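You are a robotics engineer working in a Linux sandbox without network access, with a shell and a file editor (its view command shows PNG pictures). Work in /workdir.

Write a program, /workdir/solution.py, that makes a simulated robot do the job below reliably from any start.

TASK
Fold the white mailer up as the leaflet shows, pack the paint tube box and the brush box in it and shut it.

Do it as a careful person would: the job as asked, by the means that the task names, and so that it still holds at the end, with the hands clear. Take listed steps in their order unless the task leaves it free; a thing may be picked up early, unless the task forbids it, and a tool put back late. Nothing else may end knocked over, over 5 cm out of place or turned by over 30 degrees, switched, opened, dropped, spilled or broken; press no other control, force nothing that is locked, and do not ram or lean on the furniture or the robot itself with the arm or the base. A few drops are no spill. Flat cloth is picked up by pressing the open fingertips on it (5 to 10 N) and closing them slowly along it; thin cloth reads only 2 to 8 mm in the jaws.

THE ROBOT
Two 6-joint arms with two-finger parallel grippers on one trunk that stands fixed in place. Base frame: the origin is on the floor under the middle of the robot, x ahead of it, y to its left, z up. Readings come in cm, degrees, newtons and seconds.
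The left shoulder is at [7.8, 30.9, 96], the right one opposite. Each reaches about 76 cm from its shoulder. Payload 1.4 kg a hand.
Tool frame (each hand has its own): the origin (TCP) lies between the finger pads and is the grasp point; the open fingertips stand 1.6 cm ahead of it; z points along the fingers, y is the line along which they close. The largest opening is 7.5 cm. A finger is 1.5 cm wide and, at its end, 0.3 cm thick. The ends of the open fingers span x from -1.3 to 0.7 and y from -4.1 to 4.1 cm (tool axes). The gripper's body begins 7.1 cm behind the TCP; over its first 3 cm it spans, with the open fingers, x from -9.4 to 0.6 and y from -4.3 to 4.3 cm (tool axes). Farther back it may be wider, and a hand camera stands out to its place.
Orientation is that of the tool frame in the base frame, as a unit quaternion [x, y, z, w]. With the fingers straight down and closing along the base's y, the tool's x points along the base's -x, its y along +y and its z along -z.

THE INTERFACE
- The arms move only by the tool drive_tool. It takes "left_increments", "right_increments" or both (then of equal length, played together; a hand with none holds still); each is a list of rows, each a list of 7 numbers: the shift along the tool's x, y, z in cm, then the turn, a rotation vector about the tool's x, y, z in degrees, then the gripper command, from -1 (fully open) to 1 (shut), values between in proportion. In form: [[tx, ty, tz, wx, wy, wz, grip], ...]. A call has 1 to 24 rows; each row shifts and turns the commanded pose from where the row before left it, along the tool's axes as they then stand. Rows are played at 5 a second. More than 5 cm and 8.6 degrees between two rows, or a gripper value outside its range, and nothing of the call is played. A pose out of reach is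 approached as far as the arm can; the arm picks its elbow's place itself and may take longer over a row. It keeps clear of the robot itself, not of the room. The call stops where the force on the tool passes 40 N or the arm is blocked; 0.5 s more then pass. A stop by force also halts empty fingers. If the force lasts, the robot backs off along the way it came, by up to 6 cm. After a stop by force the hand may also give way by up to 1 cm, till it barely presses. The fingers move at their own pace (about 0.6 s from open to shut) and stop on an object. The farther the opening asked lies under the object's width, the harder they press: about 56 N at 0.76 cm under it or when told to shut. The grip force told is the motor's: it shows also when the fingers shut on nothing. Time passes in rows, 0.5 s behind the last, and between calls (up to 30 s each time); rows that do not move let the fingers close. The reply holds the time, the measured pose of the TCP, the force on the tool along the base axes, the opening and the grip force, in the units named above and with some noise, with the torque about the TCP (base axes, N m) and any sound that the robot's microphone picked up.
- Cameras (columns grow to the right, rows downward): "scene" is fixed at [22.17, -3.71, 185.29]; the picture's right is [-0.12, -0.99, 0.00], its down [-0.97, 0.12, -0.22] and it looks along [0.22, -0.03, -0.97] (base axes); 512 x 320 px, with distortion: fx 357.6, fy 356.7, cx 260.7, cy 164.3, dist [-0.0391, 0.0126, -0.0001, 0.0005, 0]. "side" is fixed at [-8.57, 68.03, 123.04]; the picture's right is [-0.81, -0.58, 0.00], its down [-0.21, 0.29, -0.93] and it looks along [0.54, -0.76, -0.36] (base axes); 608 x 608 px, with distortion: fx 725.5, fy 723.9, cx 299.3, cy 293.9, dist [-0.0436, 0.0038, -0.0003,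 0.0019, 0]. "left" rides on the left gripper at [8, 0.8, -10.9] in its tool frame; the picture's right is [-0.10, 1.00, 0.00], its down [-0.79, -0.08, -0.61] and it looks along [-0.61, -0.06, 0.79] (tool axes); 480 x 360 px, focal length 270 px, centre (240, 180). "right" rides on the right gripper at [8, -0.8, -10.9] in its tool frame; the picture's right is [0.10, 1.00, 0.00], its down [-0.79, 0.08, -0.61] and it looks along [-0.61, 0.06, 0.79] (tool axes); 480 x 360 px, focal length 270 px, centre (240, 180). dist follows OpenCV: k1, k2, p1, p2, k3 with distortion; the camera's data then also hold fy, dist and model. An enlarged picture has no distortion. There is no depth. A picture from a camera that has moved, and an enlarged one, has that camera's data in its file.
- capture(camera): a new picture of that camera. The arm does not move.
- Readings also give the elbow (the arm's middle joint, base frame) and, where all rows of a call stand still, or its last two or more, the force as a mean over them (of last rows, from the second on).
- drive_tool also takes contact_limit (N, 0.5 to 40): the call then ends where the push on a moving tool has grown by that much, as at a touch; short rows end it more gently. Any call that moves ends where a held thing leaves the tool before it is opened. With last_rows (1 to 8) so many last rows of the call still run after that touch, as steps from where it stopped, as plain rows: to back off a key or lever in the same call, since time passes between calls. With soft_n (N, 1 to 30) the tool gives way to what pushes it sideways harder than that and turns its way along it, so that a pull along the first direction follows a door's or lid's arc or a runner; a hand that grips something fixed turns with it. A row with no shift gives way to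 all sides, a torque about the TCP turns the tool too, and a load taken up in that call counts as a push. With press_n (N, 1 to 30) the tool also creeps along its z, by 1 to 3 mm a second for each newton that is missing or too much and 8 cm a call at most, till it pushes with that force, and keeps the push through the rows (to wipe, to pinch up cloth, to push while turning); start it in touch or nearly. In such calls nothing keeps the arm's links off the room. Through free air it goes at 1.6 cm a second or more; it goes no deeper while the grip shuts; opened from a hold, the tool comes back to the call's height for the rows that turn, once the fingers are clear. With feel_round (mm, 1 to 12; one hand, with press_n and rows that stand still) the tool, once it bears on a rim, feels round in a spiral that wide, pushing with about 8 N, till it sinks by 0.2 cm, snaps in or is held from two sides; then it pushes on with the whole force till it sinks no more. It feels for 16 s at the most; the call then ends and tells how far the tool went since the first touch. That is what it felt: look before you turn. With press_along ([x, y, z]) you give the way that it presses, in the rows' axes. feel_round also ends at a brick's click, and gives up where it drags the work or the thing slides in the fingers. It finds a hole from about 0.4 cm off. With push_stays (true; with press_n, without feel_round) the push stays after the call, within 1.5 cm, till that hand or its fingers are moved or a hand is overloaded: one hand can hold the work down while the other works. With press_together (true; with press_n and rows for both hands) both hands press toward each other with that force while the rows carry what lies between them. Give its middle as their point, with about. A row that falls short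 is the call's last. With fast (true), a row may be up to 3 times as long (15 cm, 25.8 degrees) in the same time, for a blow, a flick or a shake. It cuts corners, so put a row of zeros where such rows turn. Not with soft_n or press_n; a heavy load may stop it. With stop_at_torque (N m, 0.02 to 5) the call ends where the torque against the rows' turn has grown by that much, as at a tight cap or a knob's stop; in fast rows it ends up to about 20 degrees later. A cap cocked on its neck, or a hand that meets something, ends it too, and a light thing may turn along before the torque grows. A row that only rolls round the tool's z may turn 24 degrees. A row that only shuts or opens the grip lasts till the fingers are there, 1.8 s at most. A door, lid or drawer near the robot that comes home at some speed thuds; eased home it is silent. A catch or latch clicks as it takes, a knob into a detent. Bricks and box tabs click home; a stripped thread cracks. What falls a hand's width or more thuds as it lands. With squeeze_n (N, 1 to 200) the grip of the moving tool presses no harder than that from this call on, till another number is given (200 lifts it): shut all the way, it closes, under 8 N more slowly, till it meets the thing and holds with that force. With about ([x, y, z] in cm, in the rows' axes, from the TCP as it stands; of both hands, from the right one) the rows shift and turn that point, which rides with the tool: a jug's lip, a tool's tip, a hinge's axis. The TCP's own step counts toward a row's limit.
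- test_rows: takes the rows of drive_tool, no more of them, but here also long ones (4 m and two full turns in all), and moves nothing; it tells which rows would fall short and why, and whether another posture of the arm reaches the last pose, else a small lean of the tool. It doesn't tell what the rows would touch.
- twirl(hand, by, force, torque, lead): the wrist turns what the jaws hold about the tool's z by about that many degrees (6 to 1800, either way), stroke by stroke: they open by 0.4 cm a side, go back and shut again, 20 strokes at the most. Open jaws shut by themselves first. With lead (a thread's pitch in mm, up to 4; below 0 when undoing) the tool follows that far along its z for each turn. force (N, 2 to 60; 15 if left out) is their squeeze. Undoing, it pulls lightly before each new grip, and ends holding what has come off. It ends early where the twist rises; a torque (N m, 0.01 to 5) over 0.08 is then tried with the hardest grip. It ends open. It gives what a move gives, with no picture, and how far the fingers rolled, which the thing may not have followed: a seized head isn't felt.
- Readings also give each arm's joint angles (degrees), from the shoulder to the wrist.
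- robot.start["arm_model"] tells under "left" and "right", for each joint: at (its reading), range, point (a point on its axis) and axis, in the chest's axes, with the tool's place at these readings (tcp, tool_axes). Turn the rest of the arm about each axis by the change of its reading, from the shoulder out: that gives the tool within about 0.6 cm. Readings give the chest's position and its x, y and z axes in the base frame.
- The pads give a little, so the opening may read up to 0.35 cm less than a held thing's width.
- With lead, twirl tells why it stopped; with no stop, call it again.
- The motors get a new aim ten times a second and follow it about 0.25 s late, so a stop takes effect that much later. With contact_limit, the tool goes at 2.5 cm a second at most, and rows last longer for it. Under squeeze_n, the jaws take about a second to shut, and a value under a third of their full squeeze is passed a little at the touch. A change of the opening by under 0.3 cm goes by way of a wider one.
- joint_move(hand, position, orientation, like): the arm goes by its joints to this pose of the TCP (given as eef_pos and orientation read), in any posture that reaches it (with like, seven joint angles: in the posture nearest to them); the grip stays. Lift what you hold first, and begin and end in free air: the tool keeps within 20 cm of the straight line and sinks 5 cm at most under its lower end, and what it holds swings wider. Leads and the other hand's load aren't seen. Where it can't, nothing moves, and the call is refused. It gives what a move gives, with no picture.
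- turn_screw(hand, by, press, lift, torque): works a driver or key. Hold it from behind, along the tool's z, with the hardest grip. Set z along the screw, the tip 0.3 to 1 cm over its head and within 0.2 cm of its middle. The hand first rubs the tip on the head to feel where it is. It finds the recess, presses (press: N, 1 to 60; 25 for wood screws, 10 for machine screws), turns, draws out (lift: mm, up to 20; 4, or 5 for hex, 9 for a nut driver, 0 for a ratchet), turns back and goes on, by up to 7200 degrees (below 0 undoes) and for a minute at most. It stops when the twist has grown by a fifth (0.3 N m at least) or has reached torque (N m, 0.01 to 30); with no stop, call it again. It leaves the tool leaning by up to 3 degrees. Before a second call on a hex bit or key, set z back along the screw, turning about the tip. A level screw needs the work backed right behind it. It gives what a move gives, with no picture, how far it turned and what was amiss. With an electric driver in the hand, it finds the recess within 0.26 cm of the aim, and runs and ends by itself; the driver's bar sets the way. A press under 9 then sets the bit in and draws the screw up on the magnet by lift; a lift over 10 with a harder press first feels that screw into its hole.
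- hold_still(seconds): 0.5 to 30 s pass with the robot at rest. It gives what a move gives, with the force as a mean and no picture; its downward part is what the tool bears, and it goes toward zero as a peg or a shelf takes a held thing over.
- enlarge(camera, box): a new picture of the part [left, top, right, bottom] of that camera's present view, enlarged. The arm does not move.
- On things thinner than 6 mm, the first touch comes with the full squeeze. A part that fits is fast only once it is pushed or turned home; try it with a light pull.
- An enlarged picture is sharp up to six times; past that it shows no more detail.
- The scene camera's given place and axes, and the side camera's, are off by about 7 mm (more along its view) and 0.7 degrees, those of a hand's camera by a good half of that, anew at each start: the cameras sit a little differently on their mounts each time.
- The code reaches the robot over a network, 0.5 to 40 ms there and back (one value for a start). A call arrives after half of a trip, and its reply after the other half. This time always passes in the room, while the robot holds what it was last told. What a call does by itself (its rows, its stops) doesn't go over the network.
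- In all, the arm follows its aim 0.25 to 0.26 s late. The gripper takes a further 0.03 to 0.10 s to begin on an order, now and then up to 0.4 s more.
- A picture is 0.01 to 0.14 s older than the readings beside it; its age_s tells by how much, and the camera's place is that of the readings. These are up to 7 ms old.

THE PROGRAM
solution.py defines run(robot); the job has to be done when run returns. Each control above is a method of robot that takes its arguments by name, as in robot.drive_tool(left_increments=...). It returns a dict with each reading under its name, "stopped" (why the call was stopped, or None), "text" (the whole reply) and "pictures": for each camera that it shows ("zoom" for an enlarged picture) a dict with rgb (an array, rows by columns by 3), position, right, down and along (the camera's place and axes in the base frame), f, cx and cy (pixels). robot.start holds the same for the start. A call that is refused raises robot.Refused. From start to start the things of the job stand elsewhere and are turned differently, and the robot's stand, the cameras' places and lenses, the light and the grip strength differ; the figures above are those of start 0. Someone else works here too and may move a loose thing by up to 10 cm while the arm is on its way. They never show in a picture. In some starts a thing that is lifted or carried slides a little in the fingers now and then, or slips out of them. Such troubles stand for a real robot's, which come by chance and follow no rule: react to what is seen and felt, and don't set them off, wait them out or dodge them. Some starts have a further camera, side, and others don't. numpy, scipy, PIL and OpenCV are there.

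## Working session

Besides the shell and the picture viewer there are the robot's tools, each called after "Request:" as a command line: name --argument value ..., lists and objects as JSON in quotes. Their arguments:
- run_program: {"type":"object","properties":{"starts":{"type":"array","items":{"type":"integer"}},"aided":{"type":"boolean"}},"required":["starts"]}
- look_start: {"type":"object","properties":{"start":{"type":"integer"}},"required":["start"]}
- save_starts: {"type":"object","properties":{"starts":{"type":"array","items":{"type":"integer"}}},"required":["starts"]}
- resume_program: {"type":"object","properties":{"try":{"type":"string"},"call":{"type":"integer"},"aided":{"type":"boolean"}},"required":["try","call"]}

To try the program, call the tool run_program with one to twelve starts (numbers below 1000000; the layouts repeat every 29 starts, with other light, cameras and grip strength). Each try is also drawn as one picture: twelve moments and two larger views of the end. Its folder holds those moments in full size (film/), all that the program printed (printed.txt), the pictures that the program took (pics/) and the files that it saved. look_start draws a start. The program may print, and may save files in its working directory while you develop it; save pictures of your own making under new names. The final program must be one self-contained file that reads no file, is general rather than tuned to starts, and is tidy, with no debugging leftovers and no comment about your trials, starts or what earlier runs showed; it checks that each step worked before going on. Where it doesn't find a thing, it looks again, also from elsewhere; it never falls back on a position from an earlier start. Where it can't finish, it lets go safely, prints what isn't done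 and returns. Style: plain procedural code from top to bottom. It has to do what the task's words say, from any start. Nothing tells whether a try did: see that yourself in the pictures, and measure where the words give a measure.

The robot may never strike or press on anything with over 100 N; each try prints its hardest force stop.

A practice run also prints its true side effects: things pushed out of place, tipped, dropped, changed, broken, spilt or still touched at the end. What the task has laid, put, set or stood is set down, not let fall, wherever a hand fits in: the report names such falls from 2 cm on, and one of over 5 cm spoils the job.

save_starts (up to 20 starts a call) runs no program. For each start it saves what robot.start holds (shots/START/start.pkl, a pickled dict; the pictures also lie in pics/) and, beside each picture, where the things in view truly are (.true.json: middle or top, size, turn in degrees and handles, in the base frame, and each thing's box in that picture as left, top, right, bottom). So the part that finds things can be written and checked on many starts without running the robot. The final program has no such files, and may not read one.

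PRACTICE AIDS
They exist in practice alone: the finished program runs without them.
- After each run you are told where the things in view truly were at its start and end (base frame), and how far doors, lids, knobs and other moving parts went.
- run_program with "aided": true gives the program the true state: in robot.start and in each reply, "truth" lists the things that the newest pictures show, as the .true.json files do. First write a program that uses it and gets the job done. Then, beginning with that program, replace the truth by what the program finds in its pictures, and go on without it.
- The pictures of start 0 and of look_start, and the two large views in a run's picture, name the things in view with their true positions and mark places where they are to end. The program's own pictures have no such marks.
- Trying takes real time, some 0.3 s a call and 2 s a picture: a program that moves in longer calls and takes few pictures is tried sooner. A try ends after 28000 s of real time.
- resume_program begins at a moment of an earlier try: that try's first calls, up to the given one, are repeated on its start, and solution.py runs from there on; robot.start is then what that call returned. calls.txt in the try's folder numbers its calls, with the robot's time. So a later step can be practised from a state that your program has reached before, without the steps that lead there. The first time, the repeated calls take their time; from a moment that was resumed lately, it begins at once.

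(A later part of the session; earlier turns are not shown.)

```bash
cd /workdir && ls && wc -l src/*.py && cat src/lib1.py
```

```text
__pycache__
b.sh
mk.py
p.sh
pics
runs
shots
solution.py
src
start0
tools
v
    37 src/aid.py
    19 src/dev.py
    27 src/e1.py
    23 src/e2.py
    17 src/e3.py
    28 src/e4.py
    18 src/e5.py
    23 src/kin.py
   105 src/lib0.py
   169 src/lib1.py
    73 src/s1.py
   155 src/s2.py
   199 src/s3.py
   246 src/s4.py
   281 src/s5.py
   124 src/vis0.py
     3 src/x1.py
    11 src/x2.py
  1558 total
import time, pickle, re
import numpy as np, cv2
from scipy.spatial.transform import Rotation as Rot
np.set_printoptions(precision=1,suppress=True,linewidth=200)
S={}
HANDS=('left','right'); L_,R_=HANDS
SIDE={'left':1,'right':-1}
TIP=np.array([0.0,0,1.45])
LAG_UP=np.array([.29,.58,.52,.42,.38,.42]); LAG_DOWN=np.array([.29,.95,.55,.42,.4,.38])
def unit(v):
    v=np.asarray(v,float); return v/np.linalg.norm(v)
def rot(v): return Rot.from_rotvec(np.asarray(v,float),degrees=True).as_matrix()
def rvec(R): return Rot.from_matrix(R).as_rotvec(degrees=True)
def frame(z,x=None,y=None):
    z=unit(z)
    if y is None: y=np.cross(z,x)
    x=unit(np.cross(y,z)); return np.stack([x,np.cross(z,x),z],1)
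def ori(az,tilt,xaz):
    a,b=np.radians([az,xaz])
    return rot(np.array([np.sin(a),-np.cos(a),0])*tilt)@frame([0,0,-1],x=[np.cos(b),np.sin(b),0])
def read(h):
    r=S['last']; return np.array(r[h+'_eef_pos'],float),Rot.from_quat(r[h+'_orientation']).as_matrix()
def true_pose(h,q,cal=None):
    cal=S[h]['cal'] if cal is None else cal
    p,R=fk(h,q+cal[:6]); R=R@rot(cal[9:12]); return p+cal[6:9]+R@TIP,R
def joints_for(h,tip,R):
    cal=S[h]['cal']; q,m=ik(h,tip-R@TIP-cal[6:9],R@rot(-cal[9:12])); q=q-cal[:6]
    return q,min(m,(q-LIM[:,0]).min(),(LIM[:,1]-q).min())
def now(h): return true_pose(h,ik(h,*read(h))[0])
def tob(p,R=None):
    o,Rb=S['box']; return Rb.T@(p-o) if R is None else (Rb.T@(p-o),Rb.T@R)
def tipb(h): return tob(now(h)[0])
def rebase(h):
    H=S[h]; H['cmd']=read(h); H['aim']=now(h); H['q']=ik(h,*read(h))[0]; H['lead']=np.zeros(6); H['F']=np.zeros(3)
def begin(robot):
    S['robot']=robot; S['last']=robot.start; S['n']=0
    for h in HANDS:
        S[h]={'cal':np.zeros(12),'shots':[],'g':1-2*robot.start[h+'_finger_gap']/7.5 if .3<robot.start[h+'_finger_gap']<7.3 else (-1. if robot.start[h+'_finger_gap']>7 else 1.)}; rebase(h)
def gap(x): return float(np.clip(1-2*x/7.5,-1,1))
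def B(tip,R=None,g=None,F=None):
    o,Rb=S['box']; return (None if tip is None else o+Rb@np.array(tip,float),None if R is None else Rb@R,g,None if F is None else Rb@np.array(F,float))
KP=np.array([80,80,80,10,10,10.])
def jac(h,q):
    p,R=fk(h,q); J=[]
    for d in np.eye(6)*.01:
        p2,R2=fk(h,q+d); J.append((p2+R2@TIP-p-R@TIP)/np.radians(.01)/100)
    return np.array(J)
def go(left=None,right=None,step=2.5,turn=6.0,n=1,hold=0,ff=1.0,**kw):
    T={h:(t if isinstance(t,list) else [t]) for h,t in (('left',left),('right',right)) if t is not None}
    K=max(len(t) for t in T.values()); way={h:[] for h in T}; cur={h:(*S[h]['aim'],S[h]['g'],S[h]['F']) for h in T}
    for k in range(K):
        N=n; nxt={}
        for h,t in T.items():
            t=t[min(k,len(t)-1)]; t=tuple(t)+(None,)*(4-len(t))
            nxt[h]=[a if b is None else b for a,b in zip(cur[h],t)]
            N=max(N,int(np.ceil(np.linalg.norm(nxt[h][0]-cur[h][0])/step+np.linalg.norm(nxt[h][3]-cur[h][3])/3-1e-6)),int(np.ceil(np.linalg.norm(rvec(cur[h][1].T@nxt[h][1]))/turn-1e-6)))
        for h in T:
            p,R,g,F=cur[h]; w=rvec(R.T@nxt[h][1])
            way[h]+=[(p+(nxt[h][0]-p)*f,R@rot(w*f),nxt[h][2],F+(nxt[h][3]-F)*f) for f in np.arange(1,N+1)/N]
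        cur=nxt
    poses={}
    for h in T:
        H=S[h]; poses[h]=[(*H['cmd'],H['g'])]; worst=99
        q=ik(h,*read(h))[0]; H['lead']=np.clip(H['lead']+H['q']-q,-LAG_DOWN,LAG_UP); H['q']=q
        for tip,R,g,F in way[h]+[way[h][-1]]*hold:
            q,m=joints_for(h,tip,R); d=q-H['q']; worst=min(worst,m)
            H['lead']=np.clip(H['lead']+d*6,-LAG_DOWN*ff,LAG_UP*ff); H['q']=q
            poses[h].append((*fk(h,q+H['lead']+(np.degrees(jac(h,q)@F/KP) if F.any() else 0)),g))
        if worst<2.5: print('MARGIN',h,worst,q)
        H['cmd']=poses[h][-1][:2]; H['aim']=(tip,R); H['g']=g; H['F']=F
    start={h:P[0][:2] for h,P in poses.items()}; at=1; heard=''; count=len(poses[h]); stops=0
    while at<count:
        rows={h:[] for h in poses}; index=[]
        for i in range(at,count):
            d={h:(start[h][1].T@(P[i][0]-start[h][0]),rvec(start[h][1].T@P[i][1])) for h,P in poses.items()}
            N=1+int(max(max(np.linalg.norm(t)/4.9,np.linalg.norm(w)/8.5) for t,w in d.values()))
            if stops and not index: N=min(24,4*N)
            if len(index)+N>24: break
            for h,(t,w) in d.items(): rows[h]+=[[*map(float,rot(-w*k/N)@t/N),*map(float,w/N),float(poses[h][i][2])] for k in range(N)]; start[h]=poses[h][i][:2]
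            index+=[i]*N
        r=S['last']=S['robot'].drive_tool(**{h+'_increments':rows[h] for h in rows},**kw); S['n']+=1; at=index[-1]+1; heard+=r['text']
        odd=[l for l in r['text'].split('\n') if not l.startswith(('clock','left_','right_','chest','truth','left joints allow','right joints allow','stops so far'))]
        if odd: print(S['n'],'TEXT' if 'click' not in odd[0] else '',[o[:110] for o in odd])
        if r['stopped']:
            stops+=1; show('STOP'); look('stop',*HANDS); assert stops<3
            at=index[int(re.search(r'row (\d+)',r['stopped'])[1])-1]; start={h:read(h) for h in HANDS}
            for h in HANDS: poses.setdefault(h,[(*S[h]['cmd'],S[h]['g'])]*count)
        elif 'out of reach' in r['text']:
            for h in T:
                try: S['last']=S['robot'].joint_move(hand=h,position=list(r[h+'_eef_pos']),orientation=list(r[h+'_orientation'])); S['n']+=1; rebase(h); S[h]['cmd']=(np.array(r[h+'_eef_pos']),Rot.from_quat(r[h+'_orientation']).as_matrix())
                except S['robot'].Refused as e: print('TEXT',e); rebase(h)
            break
    if not S.get('dry'): trace(S['n'],*['%s %s e%s F%s g%.2f'%(h[0],tipb(h),S['box'][1].T@(now(h)[0]-S[h]['aim'][0]),(S['box'][1].T@r[h+'_wrist_force']).round().astype(int),r[h+'_finger_gap']) for h in HANDS])
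    return heard
def servo(h,skip=(0,0,0),tol=.3,times=3,limit=5):
    k=S['box'][1]@np.array(skip,float); extra=np.zeros(3)
    for _ in range(times):
        e=S[h]['aim'][0]-now(h)[0]; e-=k*(k@e)
        if np.linalg.norm(e)<tol or S.get('dry'): break
        J=jac(h,S[h]['q']); d=np.linalg.solve(100*J.T@(J/KP[:,None])+.12*np.eye(3),.75*e)
        d=(extra+d)*min(1,limit/np.linalg.norm(extra+d))-extra; extra=extra+d; go(**{h:(None,None,None,S[h]['F']+d)},n=2)
    return S['box'][1].T@extra
def show(tag,hs=HANDS):
    r=S['last']
    for h in hs:
        print(S['n'],tag,h[0],'tip',tipb(h),'err',S['box'][1].T@(now(h)[0]-S[h]['aim'][0]),'F',(S['box'][1].T@r[h+'_wrist_force']).round().astype(int),'g',r[h+'_finger_gap'])
def cap(c):
    S['n']+=1; r=S['robot'].capture(camera=c); S['tr']=r.get('truth',[]); return r['pictures'][c]
SHORT={'right ':'R','left ':'L','front ear':'fe','back ear':'be','outer wall':'out','inner wall':'in','wall top':'top',' wall':'','lid wing':'wing'}
def truth(tag,T=None):
    T=S['tr'] if T is None else T; s=' '.join(f"{t['name'][13:]}={t['now']:.0f}" for t in sorted(T,key=lambda t:t['name']) if 'now' in t and abs(t['now'])>=2.5)
    for a,b in SHORT.items(): s=s.replace(a,b)
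    print(S['n'],tag,s,*['@%s %s %s y%d t%d'%(*t['centre'],t['yaw']+90,t['tilt']) for t in T if t['name']=='white mailer'])
def look(tag,*cams):
    T={}
    for c in cams or ('right',):
        cap(c); T.update({t['name']:t for t in S['tr']})
    S['tr']=list(T.values()); truth(tag)
def thing(name):
    t=[t for t in S['tr'] if t['name']==name]
    if not t: cap('scene'); t=[t for t in S['tr'] if t['name']==name]
    return t[0]
def true_box():
    if S.get("dry"): return
    t=thing('white mailer'); S['box']=(np.array([*t['centre'][:2],74]),rot([0,0,t['yaw']+90]))
def proj(c,P):
    d=np.asarray(P,float)-c['position']
    z=d@c['along']; x=d@c['right']/z; y=d@c['down']/z
    if c.get('dist') is not None:
        k1,k2,p1,p2,k3=c['dist']; r=x*x+y*y; g=1+k1*r+k2*r*r+k3*r**3
        x,y=x*g+2*p1*x*y+p2*(r+2*x*x), y*g+p1*(r+2*y*y)+2*p2*x*y
    return np.stack([c['f']*x+c['cx'],c.get('fy',c['f'])*y+c['cy']],-1)
def zoom(cam,P,rad):
    c=S.setdefault('cam_'+cam,None) or cap(cam); S['cam_'+cam]=c
    q=proj(c,P); w=rad*c['f']/((np.array(P)-c['position'])@c['along']); H,W=c['rgb'].shape[:2]
    wx=w*W/H
    b=[int(max(0,q[0]-wx)),int(max(0,q[1]-w)),int(min(W,q[0]+wx)),int(min(H,q[1]+w))]
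    S['n']+=1; r=S['robot'].enlarge(camera=cam,box=b); S['tr']=r.get('truth',[])
    return r['pictures']['zoom']
def shot(h):
    c=cap(h); c['read']=read(h); c['q']=ik(h,*read(h))[0]; c['hand']=h; return c
def seat(c):
    h=c['hand']; p,R=c['read']; tip,Rt=true_pose(h,c['q']); d=dict(c,tip=tip,R=Rt)
    d['position']=tip+Rt@(R.T@(c['position']-p)+S[h]['mount']-TIP)
    for k in ('right','down','along'): d[k]=Rt@R.T@c[k]
    return d
def calib(c,ang={},names=None):
    o,Rb=S['box']; h=c['hand']; c=seat(c); tip,R=c['tip'],c['R']; H=S[h]
    x,cc,q,m=fit_cam(cam_in(c,o,Rb),ang,tob(tip),names)
    H['shots'].append((c['q'],tip+Rb@x[:3],rot(Rb@x[3:])@R))
    def res(cal):
        e=[cal/([1.5]*6+[1.]*3+[.5]*3)]
        for qq,p,R in H['shots']:
            p2,R2=true_pose(h,qq,cal); e+=[(p2-p)/.1,rvec(R2@R.T)/.25]
        return np.concatenate(e)
    H['cal']=least_squares(res,H['cal']).x; H['aim']=true_pose(h,H['q'])
    print('calib',h,x,q[:2])
BULK=np.array([[9,0,-12],[.6,4.3,-8],[.6,-4.3,-8],[-9.4,4.3,-8],[-9.4,-4.3,-8],[-4.45,0,-13],[-4.45,0,-17]])
def room(h,tip,R):
    q,m=joints_for(h,tip,R); P=tip+(BULK-TIP)@R.T
    return min(m/3,(np.hypot(np.maximum(P[:,0]-13,0),np.maximum(np.abs(P[:,2]-90.5)-1.5,0))-[2,0,0,0,0,3.5,3.5]).min())
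def easy(h,t):
    tip,R=t[:2]; e=unit([*(tip[:2]-[6,30*SIDE[h]]),0]); best=None
    for a in sorted(range(-30,46,3),key=abs):
        Q=rot(np.cross(e,[0,0,1])*a)@R; m=room(h,tip,Q)
        if best is None or m>best[0]: best=(m,Q)
        if m>2.5: break
    return (tip,best[1],*t[2:])
Z3=np.zeros(3)
```

```bash
cd /workdir && cat src/s5.py
```

```text
def about(t,point,turn,shift=Z3):
    o,Rb=S['box']; c=o+Rb@np.array(point,float); Q=rot(Rb@np.array(turn,float)); return (c+Q@(t[0]-c)+Rb@np.array(shift,float),Q@t[1],*t[2:])
def by(t,*shift): return about(t,Z3,Z3,shift)
def back_off(t,d,g=None): return (t[0]-d*t[1][:,2],t[1],t[2] if g is None else gap(g),Z3)
def polar(side,r,a,v,off=0):
    a=np.radians(a); return np.array([side*(4.4+r*np.cos(a)+off*np.sin(a)),v,.15+r*np.sin(a)-off*np.cos(a)])
def axes(panel,**ang): return place({**S['ang'],**ang})[panel][0].T
def on(panel,u,v,off=0,**ang):
    R,t=place({**S['ang'],**ang})[panel]; return R@[u,v,off]+t
def retake(h):
    p,R=tob(*now(h)); q,Q=S['grip']; d=np.arctan2(np.cross(Q[:,1],R[:,1])[2],Q[:2,1]@R[:2,1])
    S['grip']=(np.array([q[0] if q[2]>8 else p[0],p[1],q[2]]),rot([0,0,np.degrees(d)])@Q)
def sides():
    s=S['s']; return s,HANDS[::s][0],HANDS[::s][1]
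def key(name,h): return name+h[0].upper()
def flank(s,lean,fwd): return ori(-90*s,lean,180)@rot([0,-fwd,0])
def plane(t,a,lean,flip=1):
    l=np.radians(lean); t,a=np.array(t,float),np.array(a,float); return frame(-np.sin(l)*t-np.cos(l)*a,x=flip*(np.cos(l)*t-np.sin(l)*a))
def upw(side,a): a=np.radians(a); return np.array([side*np.cos(a),0,np.sin(a)])
def tangent(side,a,T=1): a=np.radians(a); return T*np.array([-side*np.sin(a),0,np.cos(a)])
def carry(x,y,yaw): S['box']=(np.array([x,y,74.]),rot([0,0,yaw]))
def wait(t): S['last']=S['robot'].hold_still(seconds=t); S['n']+=1
def jaws(h): return S['last'][h+'_finger_gap']
ITEMS={R_:('paint tube box',4.),L_:('brush box',3.)}
def item_pose(h,xy,az,lean,g,z=0): return (np.array([*xy,74+ITEMS[h][1]-2.2+z]),ori(az,lean,az+180),g,Z3)
def pick(tag,lean=None):
    T={}
    for h in HANDS:
        xy,az=find_item(h,'first') if tag=='park' else S['item'][h]
        S[h]['lean']=lean or next((a for a in range(18,50,3) if min(room(h,*item_pose(h,xy,az,a,0,z)[:2]) for z in (0,8))>2),45)
        T[h]=item_pose(h,xy,az,S[h]['lean'],gap(5),7)
    go(**T,step=3.5,turn=8,squeeze_n=200)
    T={h:(*find_item(h,tag),S[h]['lean']) for h in HANDS}
    go(**{h:[item_pose(h,*T[h],gap(4),3.5),item_pose(h,*T[h],gap(4))] for h in T},n=3)
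    go(**{h:(None,None,1) for h in T},n=5,squeeze_n=25)
    go(**{h:item_pose(h,*T[h],1,2 if tag=='park' else 9) for h in T}); print('picked',[jaws(h) for h in HANDS])
def park():
    pick('park'); x0,y0=S['home'][:2]
    T={h:(np.array([np.clip(x0+14,50,54),y]),0,S[h]['lean']) for h,y in ((L_,max(y0+34,35)),(R_,-36))}
    go(**{h:[item_pose(h,*T[h],1,2),item_pose(h,*T[h],1,.3)] for h in T},step=3); go(**{h:item_pose(h,*T[h],1) for h in T},n=3)
    go(**{h:(None,None,gap(4)) for h in T},n=3,squeeze_n=200); go(**{h:item_pose(h,*T[h],gap(4),8) for h in T}); S['item']={h:T[h][:2] for h in T}
    for h in HANDS: print('parked',find_item(h,'parked'))
def pad(s,v,w,lean=8,fwd=-3,yaw=15,F=Z3,g=3,U=2.6,grip=None):
    R=rot([0,0,-s*yaw])@ori(-90*s,lean,180)@rot([0,-fwd,0]); return B(np.array([U,v*s,w])-s*R[:,1]*g/2+.6*R[:,0],R,gap(g) if grip is None else grip,F)
def scoop():
    ease=lambda h,*T:min(4,*(room(h,*t[:2]) for t in T)); low=.02
    S['s']=max((1,-1),key=lambda s:ease(HANDS[::s][0],pad(s,19.5,4),pad(s,19,0),pad(s,18.5,1.8,8,30),pad(s,14.8,.6,50,30,0))+.01*s*(S['home'][1]-2)); s,A,Bk=sides()
    fwd={A:-3,Bk:max(range(-15,31,3),key=lambda f:ease(Bk,pad(-s,19.5,4,fwd=f),pad(-s,19,0,fwd=f))-.001*abs(f+3))}
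    pads=lambda v,w,inward=0,down=0:{h:pad(t,v,w+.021*max(0,fwd[h]),fwd=fwd[h],F=[0,-inward*t,-down]) for h,t in SIDE.items()}; print('scoop side',s,fwd)
    for k in range(4):
        go(**pads(19.5,4),step=3.5,turn=8); measure('flat')
        go(**pads(19.3,.6)); go(**pads(19.1,low),step=.3,n=2); go(**pads(19.1,low,0,1.5),n=2); show('down')
        go(**pads(18.55,low,2.5,1),n=4); show('in')
        go(**{A:[pad(s,18.45,1.8,F=[0,-2.5*s,0]),pad(s,18.45,1.8,8,30,15,F=[0,-2.5*s,0]),pad(s,18.45,1.8,50,30,0,F=[0,-2.5*s,0])]},step=.6,turn=8)
        go(**{A:[pad(s,16,1.2,50,30,0,F=[0,-s,0]),pad(s,14.8,.6,50,30,0,F=[0,-s,0])]},step=.6)
        go(**{A:[pad(s,14.8,.6,50,30,0,g=g) for g in (2.4,1.8,1.2,.6)]+[pad(s,14.8,.6,50,30,0,g=.3,grip=1)]},n=2,hold=2); show('scooped',[A])
        go(**{Bk:[pads(19.5,2)[Bk],easy(Bk,pads(16,8)[Bk])]})
        if jaws(A)>.1 or S.get('dry'): break
        go(**{A:[pad(s,14.8,1.5,50,30,0),pad(s,17,6,50,30,0)]}); print('TEXT','SCOOP MISSED')
    else: raise RuntimeError('scoop')
    measure('held',**{key('inner',A):22,key('top',A):16}); S['grip']=tob(*now(A))
def held(g=1): return B(*S['grip'],g,Z3)
def crease():
    s,A,Bk=sides(); x0=S['home'][0]
    carry(max(29.8,min(x0-2,max(38,x0-7.5))),2*s,0); go(**{A:by(held(),0,0,.2)})
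    path=[about(held(),[4.4,0,0],[0,b,0],[0,0,-.3*b/45]) for b in np.linspace(0,45,5)]
    go(**{A:path},hold=8); go(**{A:path[::-1],Bk:B([-1.8,-7*s,8],ori(90*s,40,-90*s),gap(4),Z3)}); measure('down','back',back=11)
    go(**{Bk:[B([-1.8,-6*s,3]),B([-1.8,-6*s,.8])]}); go(**{Bk:B([-1.8,-6*s,.25],F=[0,0,-10])},n=4)
    t=by(held(gap(3)),0,0,.5); go(**{A:t},n=3); go(**{A:[by(t,0,5.5*s,.3),by(t,0,6*s,6)]}); S['ang'].update({key('inner',A):11,key('top',A):5})
def lifter(s,a,r,v,g,lean=50,fwd=0,T=0,drop=0,grip=None):
    z=flank(s,lean,fwd)[:,2]; R=frame(z,y=-s*tangent(1,a))
    off=.15+(6.73-v)*.83*np.cos(np.radians(a))+drop
    return B(polar(1,r,a,v*s,off)-s*R[:,1]*g/2,R,gap(g) if grip is None else grip,tangent(1,a,T))
def lid_up():
    s,A,Bk=sides(); S['ang']['back']=14
    at=lambda a,g,T=0,drop=0:lifter(s,a,14.7,5.3,g,50,15*max(0,1-(a-10)/40),T,drop)
    for k in range(3):
        a=S['ang']['back']-4; go(**{A:by(at(a,5),0,7*s,6)}); measure('free','back'); a=max(10,S['ang']['back']-4)
        go(**{A:[by(at(a,5,0,.3),0,5*s,0),at(a,5,0,.3)]})
        go(**{A:[at(b,max(3,5-.07*(b-a)),1.5) for b in np.linspace(a,88,10)]})
        go(**{A:[lifter(s,90,13,4,3,52,0,1.5),lifter(s,90,11.2,1.5,3,55,0,1.5)]},step=.7)
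        go(**{A:[lifter(s,90,11.2,1.5,g,55,0,1.5) for g in (2,1)]+[lifter(s,90,11.2,1.5,.3,55,0,1.5,0,1)]},n=2,hold=2); show('gripped',[A])
        if jaws(A)>.1 or S.get('dry'): break
        go(**{A:[lifter(s,60,11.2,1.5,1,55),lifter(s,40,12,14,1,55)]}); S['ang']['back']=42; print('TEXT','LID MISSED')
    else: raise RuntimeError('lid')
    S['grip']=(np.array([4.4,tipb(A)[1],tipb(A)[2]]),tob(*S[A]['aim'])[1])
    if S['box'][0][0]<36:
        go(**{A:lid_at(62,62)}); go(**{Bk:B([-1.8,-6*s,1.6],F=Z3)},n=3); carry(36.5,2*s,0)
        go(**{A:lid_at(62,62,z=.3),Bk:B([-1.8,-6*s,1.6])},step=1.5); go(**{A:lid_at(62,62),Bk:B([-1.8,-6*s,.25],F=[0,0,-10])},n=5); go(**{A:lid_at(90,90,[-1.5,0,0])})
    S['holder']=A; measure('gripped',back=88)
def lid_at(wall,lid,F=Z3,z=0):
    t=about(B(*S['grip'],1,F),[4.4,0,5.02],[0,90-lid,0]); return by(t,*(polar(1,4.87,wall,0)-[4.4,0,5.02-z]))
def hold_down(wall=88,lid=88,N=14,side=0): return lid_at(wall,lid,[-N*np.cos(np.radians(wall)),-side*S['s'],-N])
def regrip():
    s,A,Bk=sides(); t=(*now(A),gap(3.5),Z3)
    for k in range(3):
        go(**{A:(None,None,None,Z3)},n=2)
        if jaws(A)>.1 or S.get('dry'): go(**{A:t},n=3)
        else: go(**{A:[back_off(t,7,0),back_off(t,7,6)]}); print('TEXT','LID LOST')
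        S['holder']=None; measure('regrip','back','lid'); l=np.clip(S['ang']['back']+S['ang']['lid'],70,105); w=S['ang']['back']
        S['grip']=(np.array([4.4,1.5*s,11.2]),tob(*lifter(s,90,11.2,1.5,0,55)[:2])[1]); t=lid_at(w,l)
        go(**{A:(*t[:2],None,Z3)},n=3); go(**{A:[(*t[:2],gap(1.5),Z3),t]},n=2,hold=1); S['holder']=A
        if jaws(A)>.1 or S.get('dry'): return
    raise RuntimeError('regrip')
def slid():
    A=sides()[1]; d=tipb(A)[2]-tob(S[A]['aim'][0])[2]
    if (jaws(A)<.1 or abs(d)>.8) and not S.get('dry'): print('TEXT','SLID',d,jaws(A)); return True
def station(s): carry(max(np.clip(S['home'][0]+8,38.5,42),S['home'][0]-5.5),9*s,10*s)
def zfold():
    s,A,Bk=sides()
    go(**{A:lid_at(90,90,[-2,0,-7])},n=3); go(**{Bk:[B([-1.8,-6*s,1],F=Z3),B([-3,-12*s,8]),B([-2,-20*s,14],ori(90*s,40,-90*s),-1)]})
    for a,l in ((110,105),(130,120),(150,128),(168,130)):
        go(**{A:lid_at(a,l,tangent(1,a,3+(a-110)*.06)-(6-(a-110)*.08)*upw(1,a))},n=5)
    go(**{A:(None,None,None,S[A]['F']+[0,0,-2.5])},n=3); show('fold',[A]); wait(30); look('fold',A)
    go(**{A:[lid_at(130,110),lid_at(95,92)]},n=3); go(**{A:lid_at(90,90,z=1.5)})
    station(s); go(**{A:[lid_at(90,90,z=1.5),lid_at(88,88)],Bk:B([-2,-18*s,11],ori(90*s,42,-90*s))}); S['ang'].update(back=85,lid=0); regrip()
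def front_at(s,a,g,off=0,r=3,grip=None):
    return B(polar(-1,r,a,3*s)+off*tangent(-1,a),plane([0,s,0],upw(-1,a),42),gap(g) if grip is None else grip,Z3)
def front():
    s,A,Bk=sides(); s=-s
    for k in range(4):
        w=np.clip(S['ang']['back']-5,70,84); l=w-6
        t=front_at(s,45,6,1.5); go(**{A:[lid_at(88,88),lid_at(w,l,z=3.3)],Bk:[by(t,0,14*s,8),by(t,0,12*s,.5)]})
        go(**{Bk:t},step=1.3); look('entered',Bk)
        go(**{A:[lid_at(w,l,z=z) for z in (2,1,0)]+[hold_down(N=3)],Bk:[front_at(s,45,5,1),front_at(s,45,3.5,.4),front_at(s,45,1.5),front_at(s,45,.3,grip=1)]},n=3,hold=3); show('front')
        if not slid() and (jaws(Bk)>.1 or S.get('dry')): break
        t=front_at(s,45,4); go(**{Bk:[t,by(t,-1,12*s,1),by(t,0,14*s,8)]}); print('TEXT','FRONT MISSED'); regrip()
    else: raise RuntimeError('front')
    go(**{A:hold_down(),Bk:[front_at(s,a,.3,grip=1) for a in (55,65,75,85,95,100)]})
    go(**{Bk:[front_at(s,75,.3,grip=1),front_at(s,65,3),front_at(s,65,3,0,8)]},n=3); measure('creased','front','back',front=41,back=82)
def shove(s,a,T=0):
    p=polar(-1,4.87,a,3*s,.5)-1.1*upw(-1,78) if a<78 else polar(-1,3.9,a,3*s,.4)
    return B(p,plane([0,s,0],upw(-1,78),32),1,tangent(-1,max(a-8,85),T))
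def over():
    s,A,Bk=sides(); s=-s; a=S['ang']['front']; t=shove(s,a); T=4
    go(**{A:hold_down(),Bk:[by(t,-1.2,0,4),by(t,-1.2,0,0)]})
    go(**{Bk:[shove(s,a,3) for a in np.linspace(a,90,4)]},n=2); aim=90; trail=''
    for k in range(12):
        p=tipb(Bk); a=np.degrees(np.arctan2(p[2]-.15,-4.4-p[0]))%360+6; T=np.clip(T+.1*(aim-a),2,12); trail+='(%.0f r%.1f T%.0f)'%(a,np.hypot(p[2]-.15,p[0]+4.4),T)
        if a>121: break
        aim=min(a+15,130); go(**{Bk:shove(s,aim,T)},n=2)
    print(trail); wait(10); look('over',A)
    go(**{Bk:[shove(s,100,2),shove(s,78,1),shove(s,55),by(shove(s,55),0,3*s,5)]},n=3); measure('front','front','back',front=67,back=88,fearL=-10,fearR=-10)
def wrap(h,o,t,n,a,lean,flip,push=1.2,lead=0,low=0,r=2.6,pinch=2):
    o,t,n,a=[np.array(x,float) for x in (o,t,n,a)]; R=plane(t,a,lean,flip)
    def P(T,N,g,f=0,fade=0,back=0,grip=None): return B(o+T*t+(N-g/2)*n-back*R[:,2]-fade*low*a,rot(np.cross(n,a)*lead*fade)@R,gap(g) if grip is None else grip,f*unit(T*n-N*t))
    go(**{h:[P(r,-2,0,0,1,6),P(r,-2,0,0,1)]},turn=8)
    go(**{h:[P(T,N,0,push,1) for T,N in ((r,-.3),(.9*r,.43*r),(.6*r,.78*r))]},n=2)
    go(**{h:[P(1.3,2.2,.55*min(j,8),push,max(0,1-j/8),0,gap(.55*(j-1))) for j in range(1,10)]})
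    for T,N in ((1.3,2.2),(.4,2.5),(-.8,2.5)):
        if T<1: go(**{h:P(T,N,4.4,push)},n=3)
        push=np.clip(push+servo(h,a,.4,2)@unit(T*n-N*t),.5,4.5)
    go(**{h:[P(-1.7,2.4,3.6,.6*push),P(-2.6,2.3,3)]},n=2)
    go(**{h:[P(-2.6,1.4,1.9),P(-2.6,.6,.9),P(-2.6,.45,.6,grip=1)]},n=2,hold=pinch); show('pinched',[h])
    ok=jaws(h)>.33 or S.get('dry')
    go(**{h:[P(-2.6,1.4,2),P(-2.6,2.4,4),P(1,2.6,4.4),P(3,2.6,4.4,0,0,5)]},n=2)
    return ok
def ear(h,side):
    s=SIDE[h]; name=key('fear' if side<0 else 'bear',h)
    for k in range(3):
        wall=S['ang']['front' if side<0 else 'back']
        ok=wrap(h,polar(side,2.5,wall,8*s),[0,s,0],tangent(side,wall),upw(side,wall),*((48,1,1.6,18,1,2.9) if side<0 else (42,-1,1.1)))
        measure(name,name,'front','back',**{name:92 if ok else 20})
        if S['ang'][name]>75: return
        print('TEXT','EAR MISSED')
    raise RuntimeError('ear')
def fear():
    s,A,Bk=sides(); go(**{A:hold_down()}); ear(Bk,-1)
def bear():
    s,A,Bk=sides(); go(**{A:hold_down(88,84),Bk:[B([-2,-18*s,12]),B([2,-18*s,10],flank(-s,45,0))]},turn=8); S['ang']['back']=88; ear(Bk,1)
def roller(s,v,w,lean,g,F=Z3,grip=None,fwd=39,u=.2):
    R=flank(s,lean,fwd); return B(np.array([u,v*s,w])+s*R[:,1]*g/2,R,gap(g) if grip is None else grip,F)
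def roll(h):
    s=SIDE[h]; arc=lambda a,r=8.3:(8.3+r*np.cos(np.radians(a))+.45*np.sin(np.radians(a)),.15+r*np.sin(np.radians(a))-.45*np.cos(np.radians(a)))
    go(**{h:[roller(s,*arc(a),l,0,fwd=f) for a,l,f in ((15,50,15),(30,48,20),(45,42,26),(60,35,33),(75,25,38),(90,18,39))]},n=2)
    go(**{h:[roller(s,v,w,l,g,F) for v,w,l,g,F in ((7.4,8.1,18,2,[0,-2*s,0]),(5.8,7.3,18,4,[0,-1.5*s,-1]),(4.7,5.6,18,5.1,[0,0,-2]))]},n=3)
    go(**{h:[roller(s,4.6,4,12,4.9,[0,0,-2.5]),roller(s,5.1,2.3,0,4.1,[0,.5*s,-1])]},n=3)
    for k,(squeeze,push) in enumerate(((8,10),(8,14),(5,10),(12,18),(8,14),(4,10))):
        r=go(**{h:[roller(s,6.3,2.3,-3,2.5),roller(s,7.1,2.4,-1,1.5),roller(s,7.5,2.5,2,.95,grip=1)]},n=3,hold=2,squeeze_n=200); show('pinched',[h])
        if jaws(h)<1.15 and 'click' not in r:
            o,Rb=S['box']; S['box']=(o+Rb@[0,tipb(h)[1]-7.95*s,0],Rb); retake(S['holder'])
            r=go(**{h:[roller(s,7.5,1.5,0,.95,[0,0,-push],grip=1)]},n=4,hold=2,squeeze_n=squeeze); show('dragged',[h])
        w=tipb(h)[2]; r+=go(**{h:roller(s,7.5,min(w,2.5),0,.95,grip=1)},n=3)
        if 'click' in r or S.get('dry'): break
        look('unclicked',h); print('TEXT','NO CLICK',jaws(h))
        r=go(**{h:[roller(s,6.9,w,0,1.9),roller(s,6.3,2.3,-4,3)]},n=3,hold=10,squeeze_n=200); look('opened',h)
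        if 'click' in r: break
    else: raise RuntimeError('click')
    S['ang'].update({key('outer',h):90,key('top',h):82,key('inner',h):98,key('fear',h):90,key('bear',h):90})
def side(raised,lowered):
    s,A,Bk=sides(); s=-s; under=lambda v,w=.7:roller(s,v,w,50,0,fwd=15)
    go(**{A:raised,Bk:[under(20.5,8),under(20.5)]},turn=8)
    go(**{Bk:under(16.6)},step=1); go(**{A:lowered()[0]},hold=1)
    if slid() and S['grip'][0][2]>8: regrip()
    go(**{A:lowered()[-1]},n=3); measure('under','front','back',**{key('outer',Bk):5,key('top',Bk):5,key('inner',Bk):8 if S['ang'].get(key('inner',Bk)) else 4}); go(**{A:lowered()[-1]},n=2)
    roll(Bk)
def side1(): side([lid_at(88,88),lid_at(80,76,z=2.2)],lambda:[hold_down(88,88,3),hold_down(89,88,16,1)])
def wall_at(z=0,N=0,side=0): return by(B(*S['grip'],1,[0,-side*S['s'],-N]),0,0,z)
def swap():
    s,A,Bk=sides()
    go(**{Bk:[roller(-s,7.1,2,0,1.8),roller(-s,7.1,1.8,0,1.8,fwd=48,u=1.3),roller(-s,7.5,1.8,0,.95,grip=1,fwd=48,u=1.3)]},n=3,hold=4,squeeze_n=30)
    t=lid_at(88,88); go(**{A:t},n=2); go(**{A:(None,None,gap(3))},n=2); go(**{A:[back_off(t,10,3),B([-2,19*s,12],plane([0,s,0],[0,0,1],48))]}); S['holder']=None; measure('swapped','front','back')
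    S['s']=-s; s,A,Bk=sides(); S['grip']=(tipb(A),tob(*S[A]['aim'])[1]); S['holder']=A
    go(**{A:wall_at(1.2)}); station(s); go(**{A:[wall_at(1.2),wall_at(0,8)],Bk:B([-2,-19*s,12])}); measure('station2')
def ears2():
    s,A,Bk=sides(); ear(Bk,-1); go(**{Bk:[B([-2,-18*s,12]),B([2,-18*s,10],flank(-s,45,0))]},turn=8); ear(Bk,1)
def side2(): side(wall_at(2.2),lambda:[wall_at(0,3),wall_at(0,13,1.5)])
def pack():
    s,A,Bk=sides()
    go(**{Bk:[roller(-s,7.1,1.8,0,1.8),roller(-s,7.1,8,0,1.8),roller(-s,20,12,15,3)]},n=3,squeeze_n=200)
    go(**{A:wall_at(1)}); carry(max(40,S['home'][0]-6),0,0); go(**{A:[wall_at(1),wall_at(0,1)]}); t=wall_at(); t=(*t[:2],gap(1.9),Z3)
    S['holder']=None; go(**{A:t},n=3,squeeze_n=200); go(**{A:[by(t,0,0,7),roller(s,20,12,15,3)]}); measure('tray')
    pick('pack',24)
    for h,u,tilt in ((L_,1.3,8),(R_,-1.6,0)):
        s=SIDE[h]; w=ITEMS[h][1]-2.2+.3
        at=lambda v,z,g=1,F=Z3:B([u-np.sin(np.radians(tilt))*(w+z)*.5,v*s,w+z],rot([0,-tilt,0])@ori(-90*s,24,90*s),g,F)
        go(**{h:[at(18,9),at(0,7)]},step=3,turn=8); measure('carried'+h[0])
        go(**{h:[at(0,6),at(0,.6)]},step=1.5); go(**{h:at(0,0,1,[0,0,-1.5])},n=3); show('set',[h])
        go(**{h:at(0,.1,gap(2))},n=4,squeeze_n=200); go(**{h:[at(0,7,gap(2)),at(16,9,gap(3))]},step=2)
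    measure('packed'); print([(t['name'],tob(np.array(t['centre'])),t.get('tilt')) for t in S['tr'] if t['name'].endswith('box')])
def top_grip(h,g,F=Z3,grip=None):
    s=SIDE[h]; return B(on('lid',16.3,1*s),plane([0,s,0],axes('lid')[0],32),gap(g) if grip is None else grip,F)
def wings():
    S['ang']['lid']=3
    for h,other in ((R_,L_),(L_,R_)):
        s=SIDE[h]; name=key('wing',h); ready=B([5,17*s,14],plane([0,s,0],[0,0,1],62),1,Z3)
        go(**{other:[by(top_grip(other,5),0,-8*s,8),back_off(top_grip(other,5),7)],h:ready},turn=8); measure('lid','lid','back')
        go(**{other:top_grip(other,5)}); go(**{other:[top_grip(other,2),top_grip(other,.3,Z3,1)]},n=3,hold=1)
        go(**{other:top_grip(other,.3,[0,1.5*s,-13],1)},n=2); show('top',[other])
        for k in range(3):
            measure('held','lid','back',name); along,across,normal=axes('lid')
            ok=wrap(h,on('lid',13.6,7.27*s),[0,s,0],normal,along,65,1,1.8); measure(name,name,'lid',**{name:98 if ok else 20})
            if S['ang'][name]>85: break
            print('TEXT','WING MISSED')
        else: raise RuntimeError('wing')
        go(**{other:top_grip(other,.3,Z3,1)},n=2)
        if h==L_: carry(max(42,S['home'][0]-6),10,-10); go(**{h:rim(h,9,9),other:top_grip(other,.3,Z3,1)},step=1)
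        go(**{other:[top_grip(other,4),back_off(top_grip(other,4),8)]},n=3)
def rim(h,out=0,up=0,N=0):
    s=SIDE[h]; return roller(s,7.85+out,5.2+up,35,1.1,[0,0,-N],fwd=20,u=-1)
def tuck_grip(h,lid,tuck,g=None,N=0):
    s=SIDE[h]; return B(on('tuck',20,1*s,lid=lid,tuck=tuck),plane([0,s,0],axes('tuck',lid=lid,tuck=tuck)[0],42),1 if g is None else gap(g),[0,0,-N])
def straddle(h,lid,lead,trail,N=0,grip=None):
    s=SIDE[h]; t,_,n=axes('lid',lid=lid); lead,trail=[T*t+N*n for T,N in (lead,trail)]; y=unit(lead-trail)
    return B(on('lid',17.8,1*s,lid=lid)+(lead+trail)/2,plane([0,s,0],np.cross([0,1,0],y),56),gap(np.linalg.norm(lead-trail)) if grip is None else grip,[0,0,-N])
def tuck():
    A,Bk=L_,R_; s=1
    go(**{A:rim(A,3,3),Bk:back_off(tuck_grip(Bk,3,0,5),5)},turn=8); measure('rim','lid','back','wingL','wingR')
    l=S['ang']['lid']; go(**{A:[rim(A,1.5,.4),rim(A,0,.4),rim(A,0,0,9)],Bk:tuck_grip(Bk,l,0,5)},n=3); show('rim',[A])
    go(**{Bk:[tuck_grip(Bk,l,0,2),tuck_grip(Bk,l,0)]},n=3,hold=1); show('tuck',[Bk])
    go(**{Bk:[tuck_grip(Bk,l,t,None,N) for l,t,N in ((-6,25,1),(-15,50,3),(-24,75,4),(-32,100,5),(-36,127,6))]},n=2); show('bent',[Bk]); look('bent',A); wait(20); look('bent',A)
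    go(**{Bk:[tuck_grip(Bk,-10,85,None,2),tuck_grip(Bk,20,55),tuck_grip(Bk,6,62)]},n=3); t=tuck_grip(Bk,6,62,3)
    go(**{Bk:[t,back_off(t,6),by(back_off(t,6),0,0,5)]},n=3); measure('bent','lid','tuck',lid=6,tuck=62)
    if round(S['home'][0])%2: print('variant B'); return
    l,a=S['ang']['lid'],S['ang']['tuck']; arc=lambda a,r:(r*np.cos(np.radians(a)),r*np.sin(np.radians(a)))
    t=straddle(Bk,l,arc(a-16,3.1),(-1,-1.2)); go(**{Bk:[back_off(t,6),t]})
    go(**{Bk:[straddle(Bk,l+6,arc(a,3),(-1.2,-.2),.5),straddle(Bk,l+11,arc(85,3),(-1.6,-.2),3)]},n=3); look('knee',A)
    go(**{Bk:[straddle(Bk,l+11,arc(110,3),(-2.2,-.2),3),straddle(Bk,l+6,arc(135,3.2),(-2.6,-.2),1)]},n=3)
    go(**{Bk:[straddle(Bk,l+4,(-2.7,1.2),(-2.7,-.2))]},n=3); show('pinched',[Bk]); look('tuck',A)
    t=straddle(Bk,l,(-1,3.4),(-1.5,-.8)); go(**{Bk:[straddle(Bk,l,(-2.7,1.6),(-2.7,-.4)),straddle(Bk,l,(-2.2,3),(-2.2,-.8)),t,back_off(t,7)]},n=2)
    measure('tuck','lid','tuck','wingL','wingR','front','back',tuck=100)
def pusher(h,a,F=Z3,r=7,off=.6): s=SIDE[h]; return B(on('back',9.3,0)+r*upw(1,90+a)-off*tangent(1,90+a),plane([0,s,0],[0,0,1],45),1,F)
def close():
    A,Bk=L_,R_; l=S['ang']['lid']-12
    go(**{Bk:[by(pusher(Bk,l),1,-3,6),pusher(Bk,l)]})
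    go(**{Bk:[pusher(Bk,a,tangent(1,90+a,1.5)) for a in np.linspace(l,55,7)]},n=2); measure('half','lid','tuck',lid=55)
    for a in (65,75,85):
        go(**{Bk:pusher(Bk,a,tangent(1,90+a,2.5))},n=3); look('closing',*HANDS)
    go(**{Bk:pusher(Bk,91,[0,0,-5])},n=4,hold=3); measure('closed','lid'); show('closed',[Bk])
    go(**{Bk:pusher(Bk,91,[0,0,-14])},n=4,hold=3); look('pressed',*HANDS); show('closed',[Bk])
    go(**{Bk:[pusher(Bk,85),by(pusher(Bk,85),0,-10,9)]},n=3); go(**{A:[rim(A,0,.5),rim(A,8,8)]},n=3); measure('shut','front','back','lid',lid=90)
def square():
    f,b=S['ang']['front'],S['ang']['back']
    fr=lambda off,F=0,z=0:B([-4.4-4.87*np.cos(np.radians(f))-.8-off,1.4,3.3+z],plane([0,1,0],[0,0,1],50),1,[F,0,0])
    bk=lambda off,F=0,z=0:B([4.4+4.87*np.cos(np.radians(b))+.8+off,3,3.3+z],plane([0,-1,0],[0,0,1],50),1,[-F,0,0])
    go(**{L_:[by(fr(1.5),0,6,7),fr(1.5)],R_:[by(bk(1.5),1,-9,9),by(bk(1.5),1,-9,2),bk(1.5)]})
    go(**{L_:fr(0,2),R_:bk(0,2)},n=4)
    for F in (6,10,14,18):
        go(**{L_:fr(0,F),R_:bk(0,F)},n=5); show('square'); look('square',*HANDS)
    go(**{L_:[fr(0),fr(1.5),by(fr(1.5),0,6,7)],R_:[bk(0),bk(1.5),by(bk(1.5),1,-9,4)]},n=3); measure('squared','lid'); wait(20); look('end','scene',*HANDS)
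STAGES=[start,park,scoop,crease,lid_up,zfold,front,over,fear,bear,side1,swap,ears2,side2,pack,wings,tuck,close,square]
```

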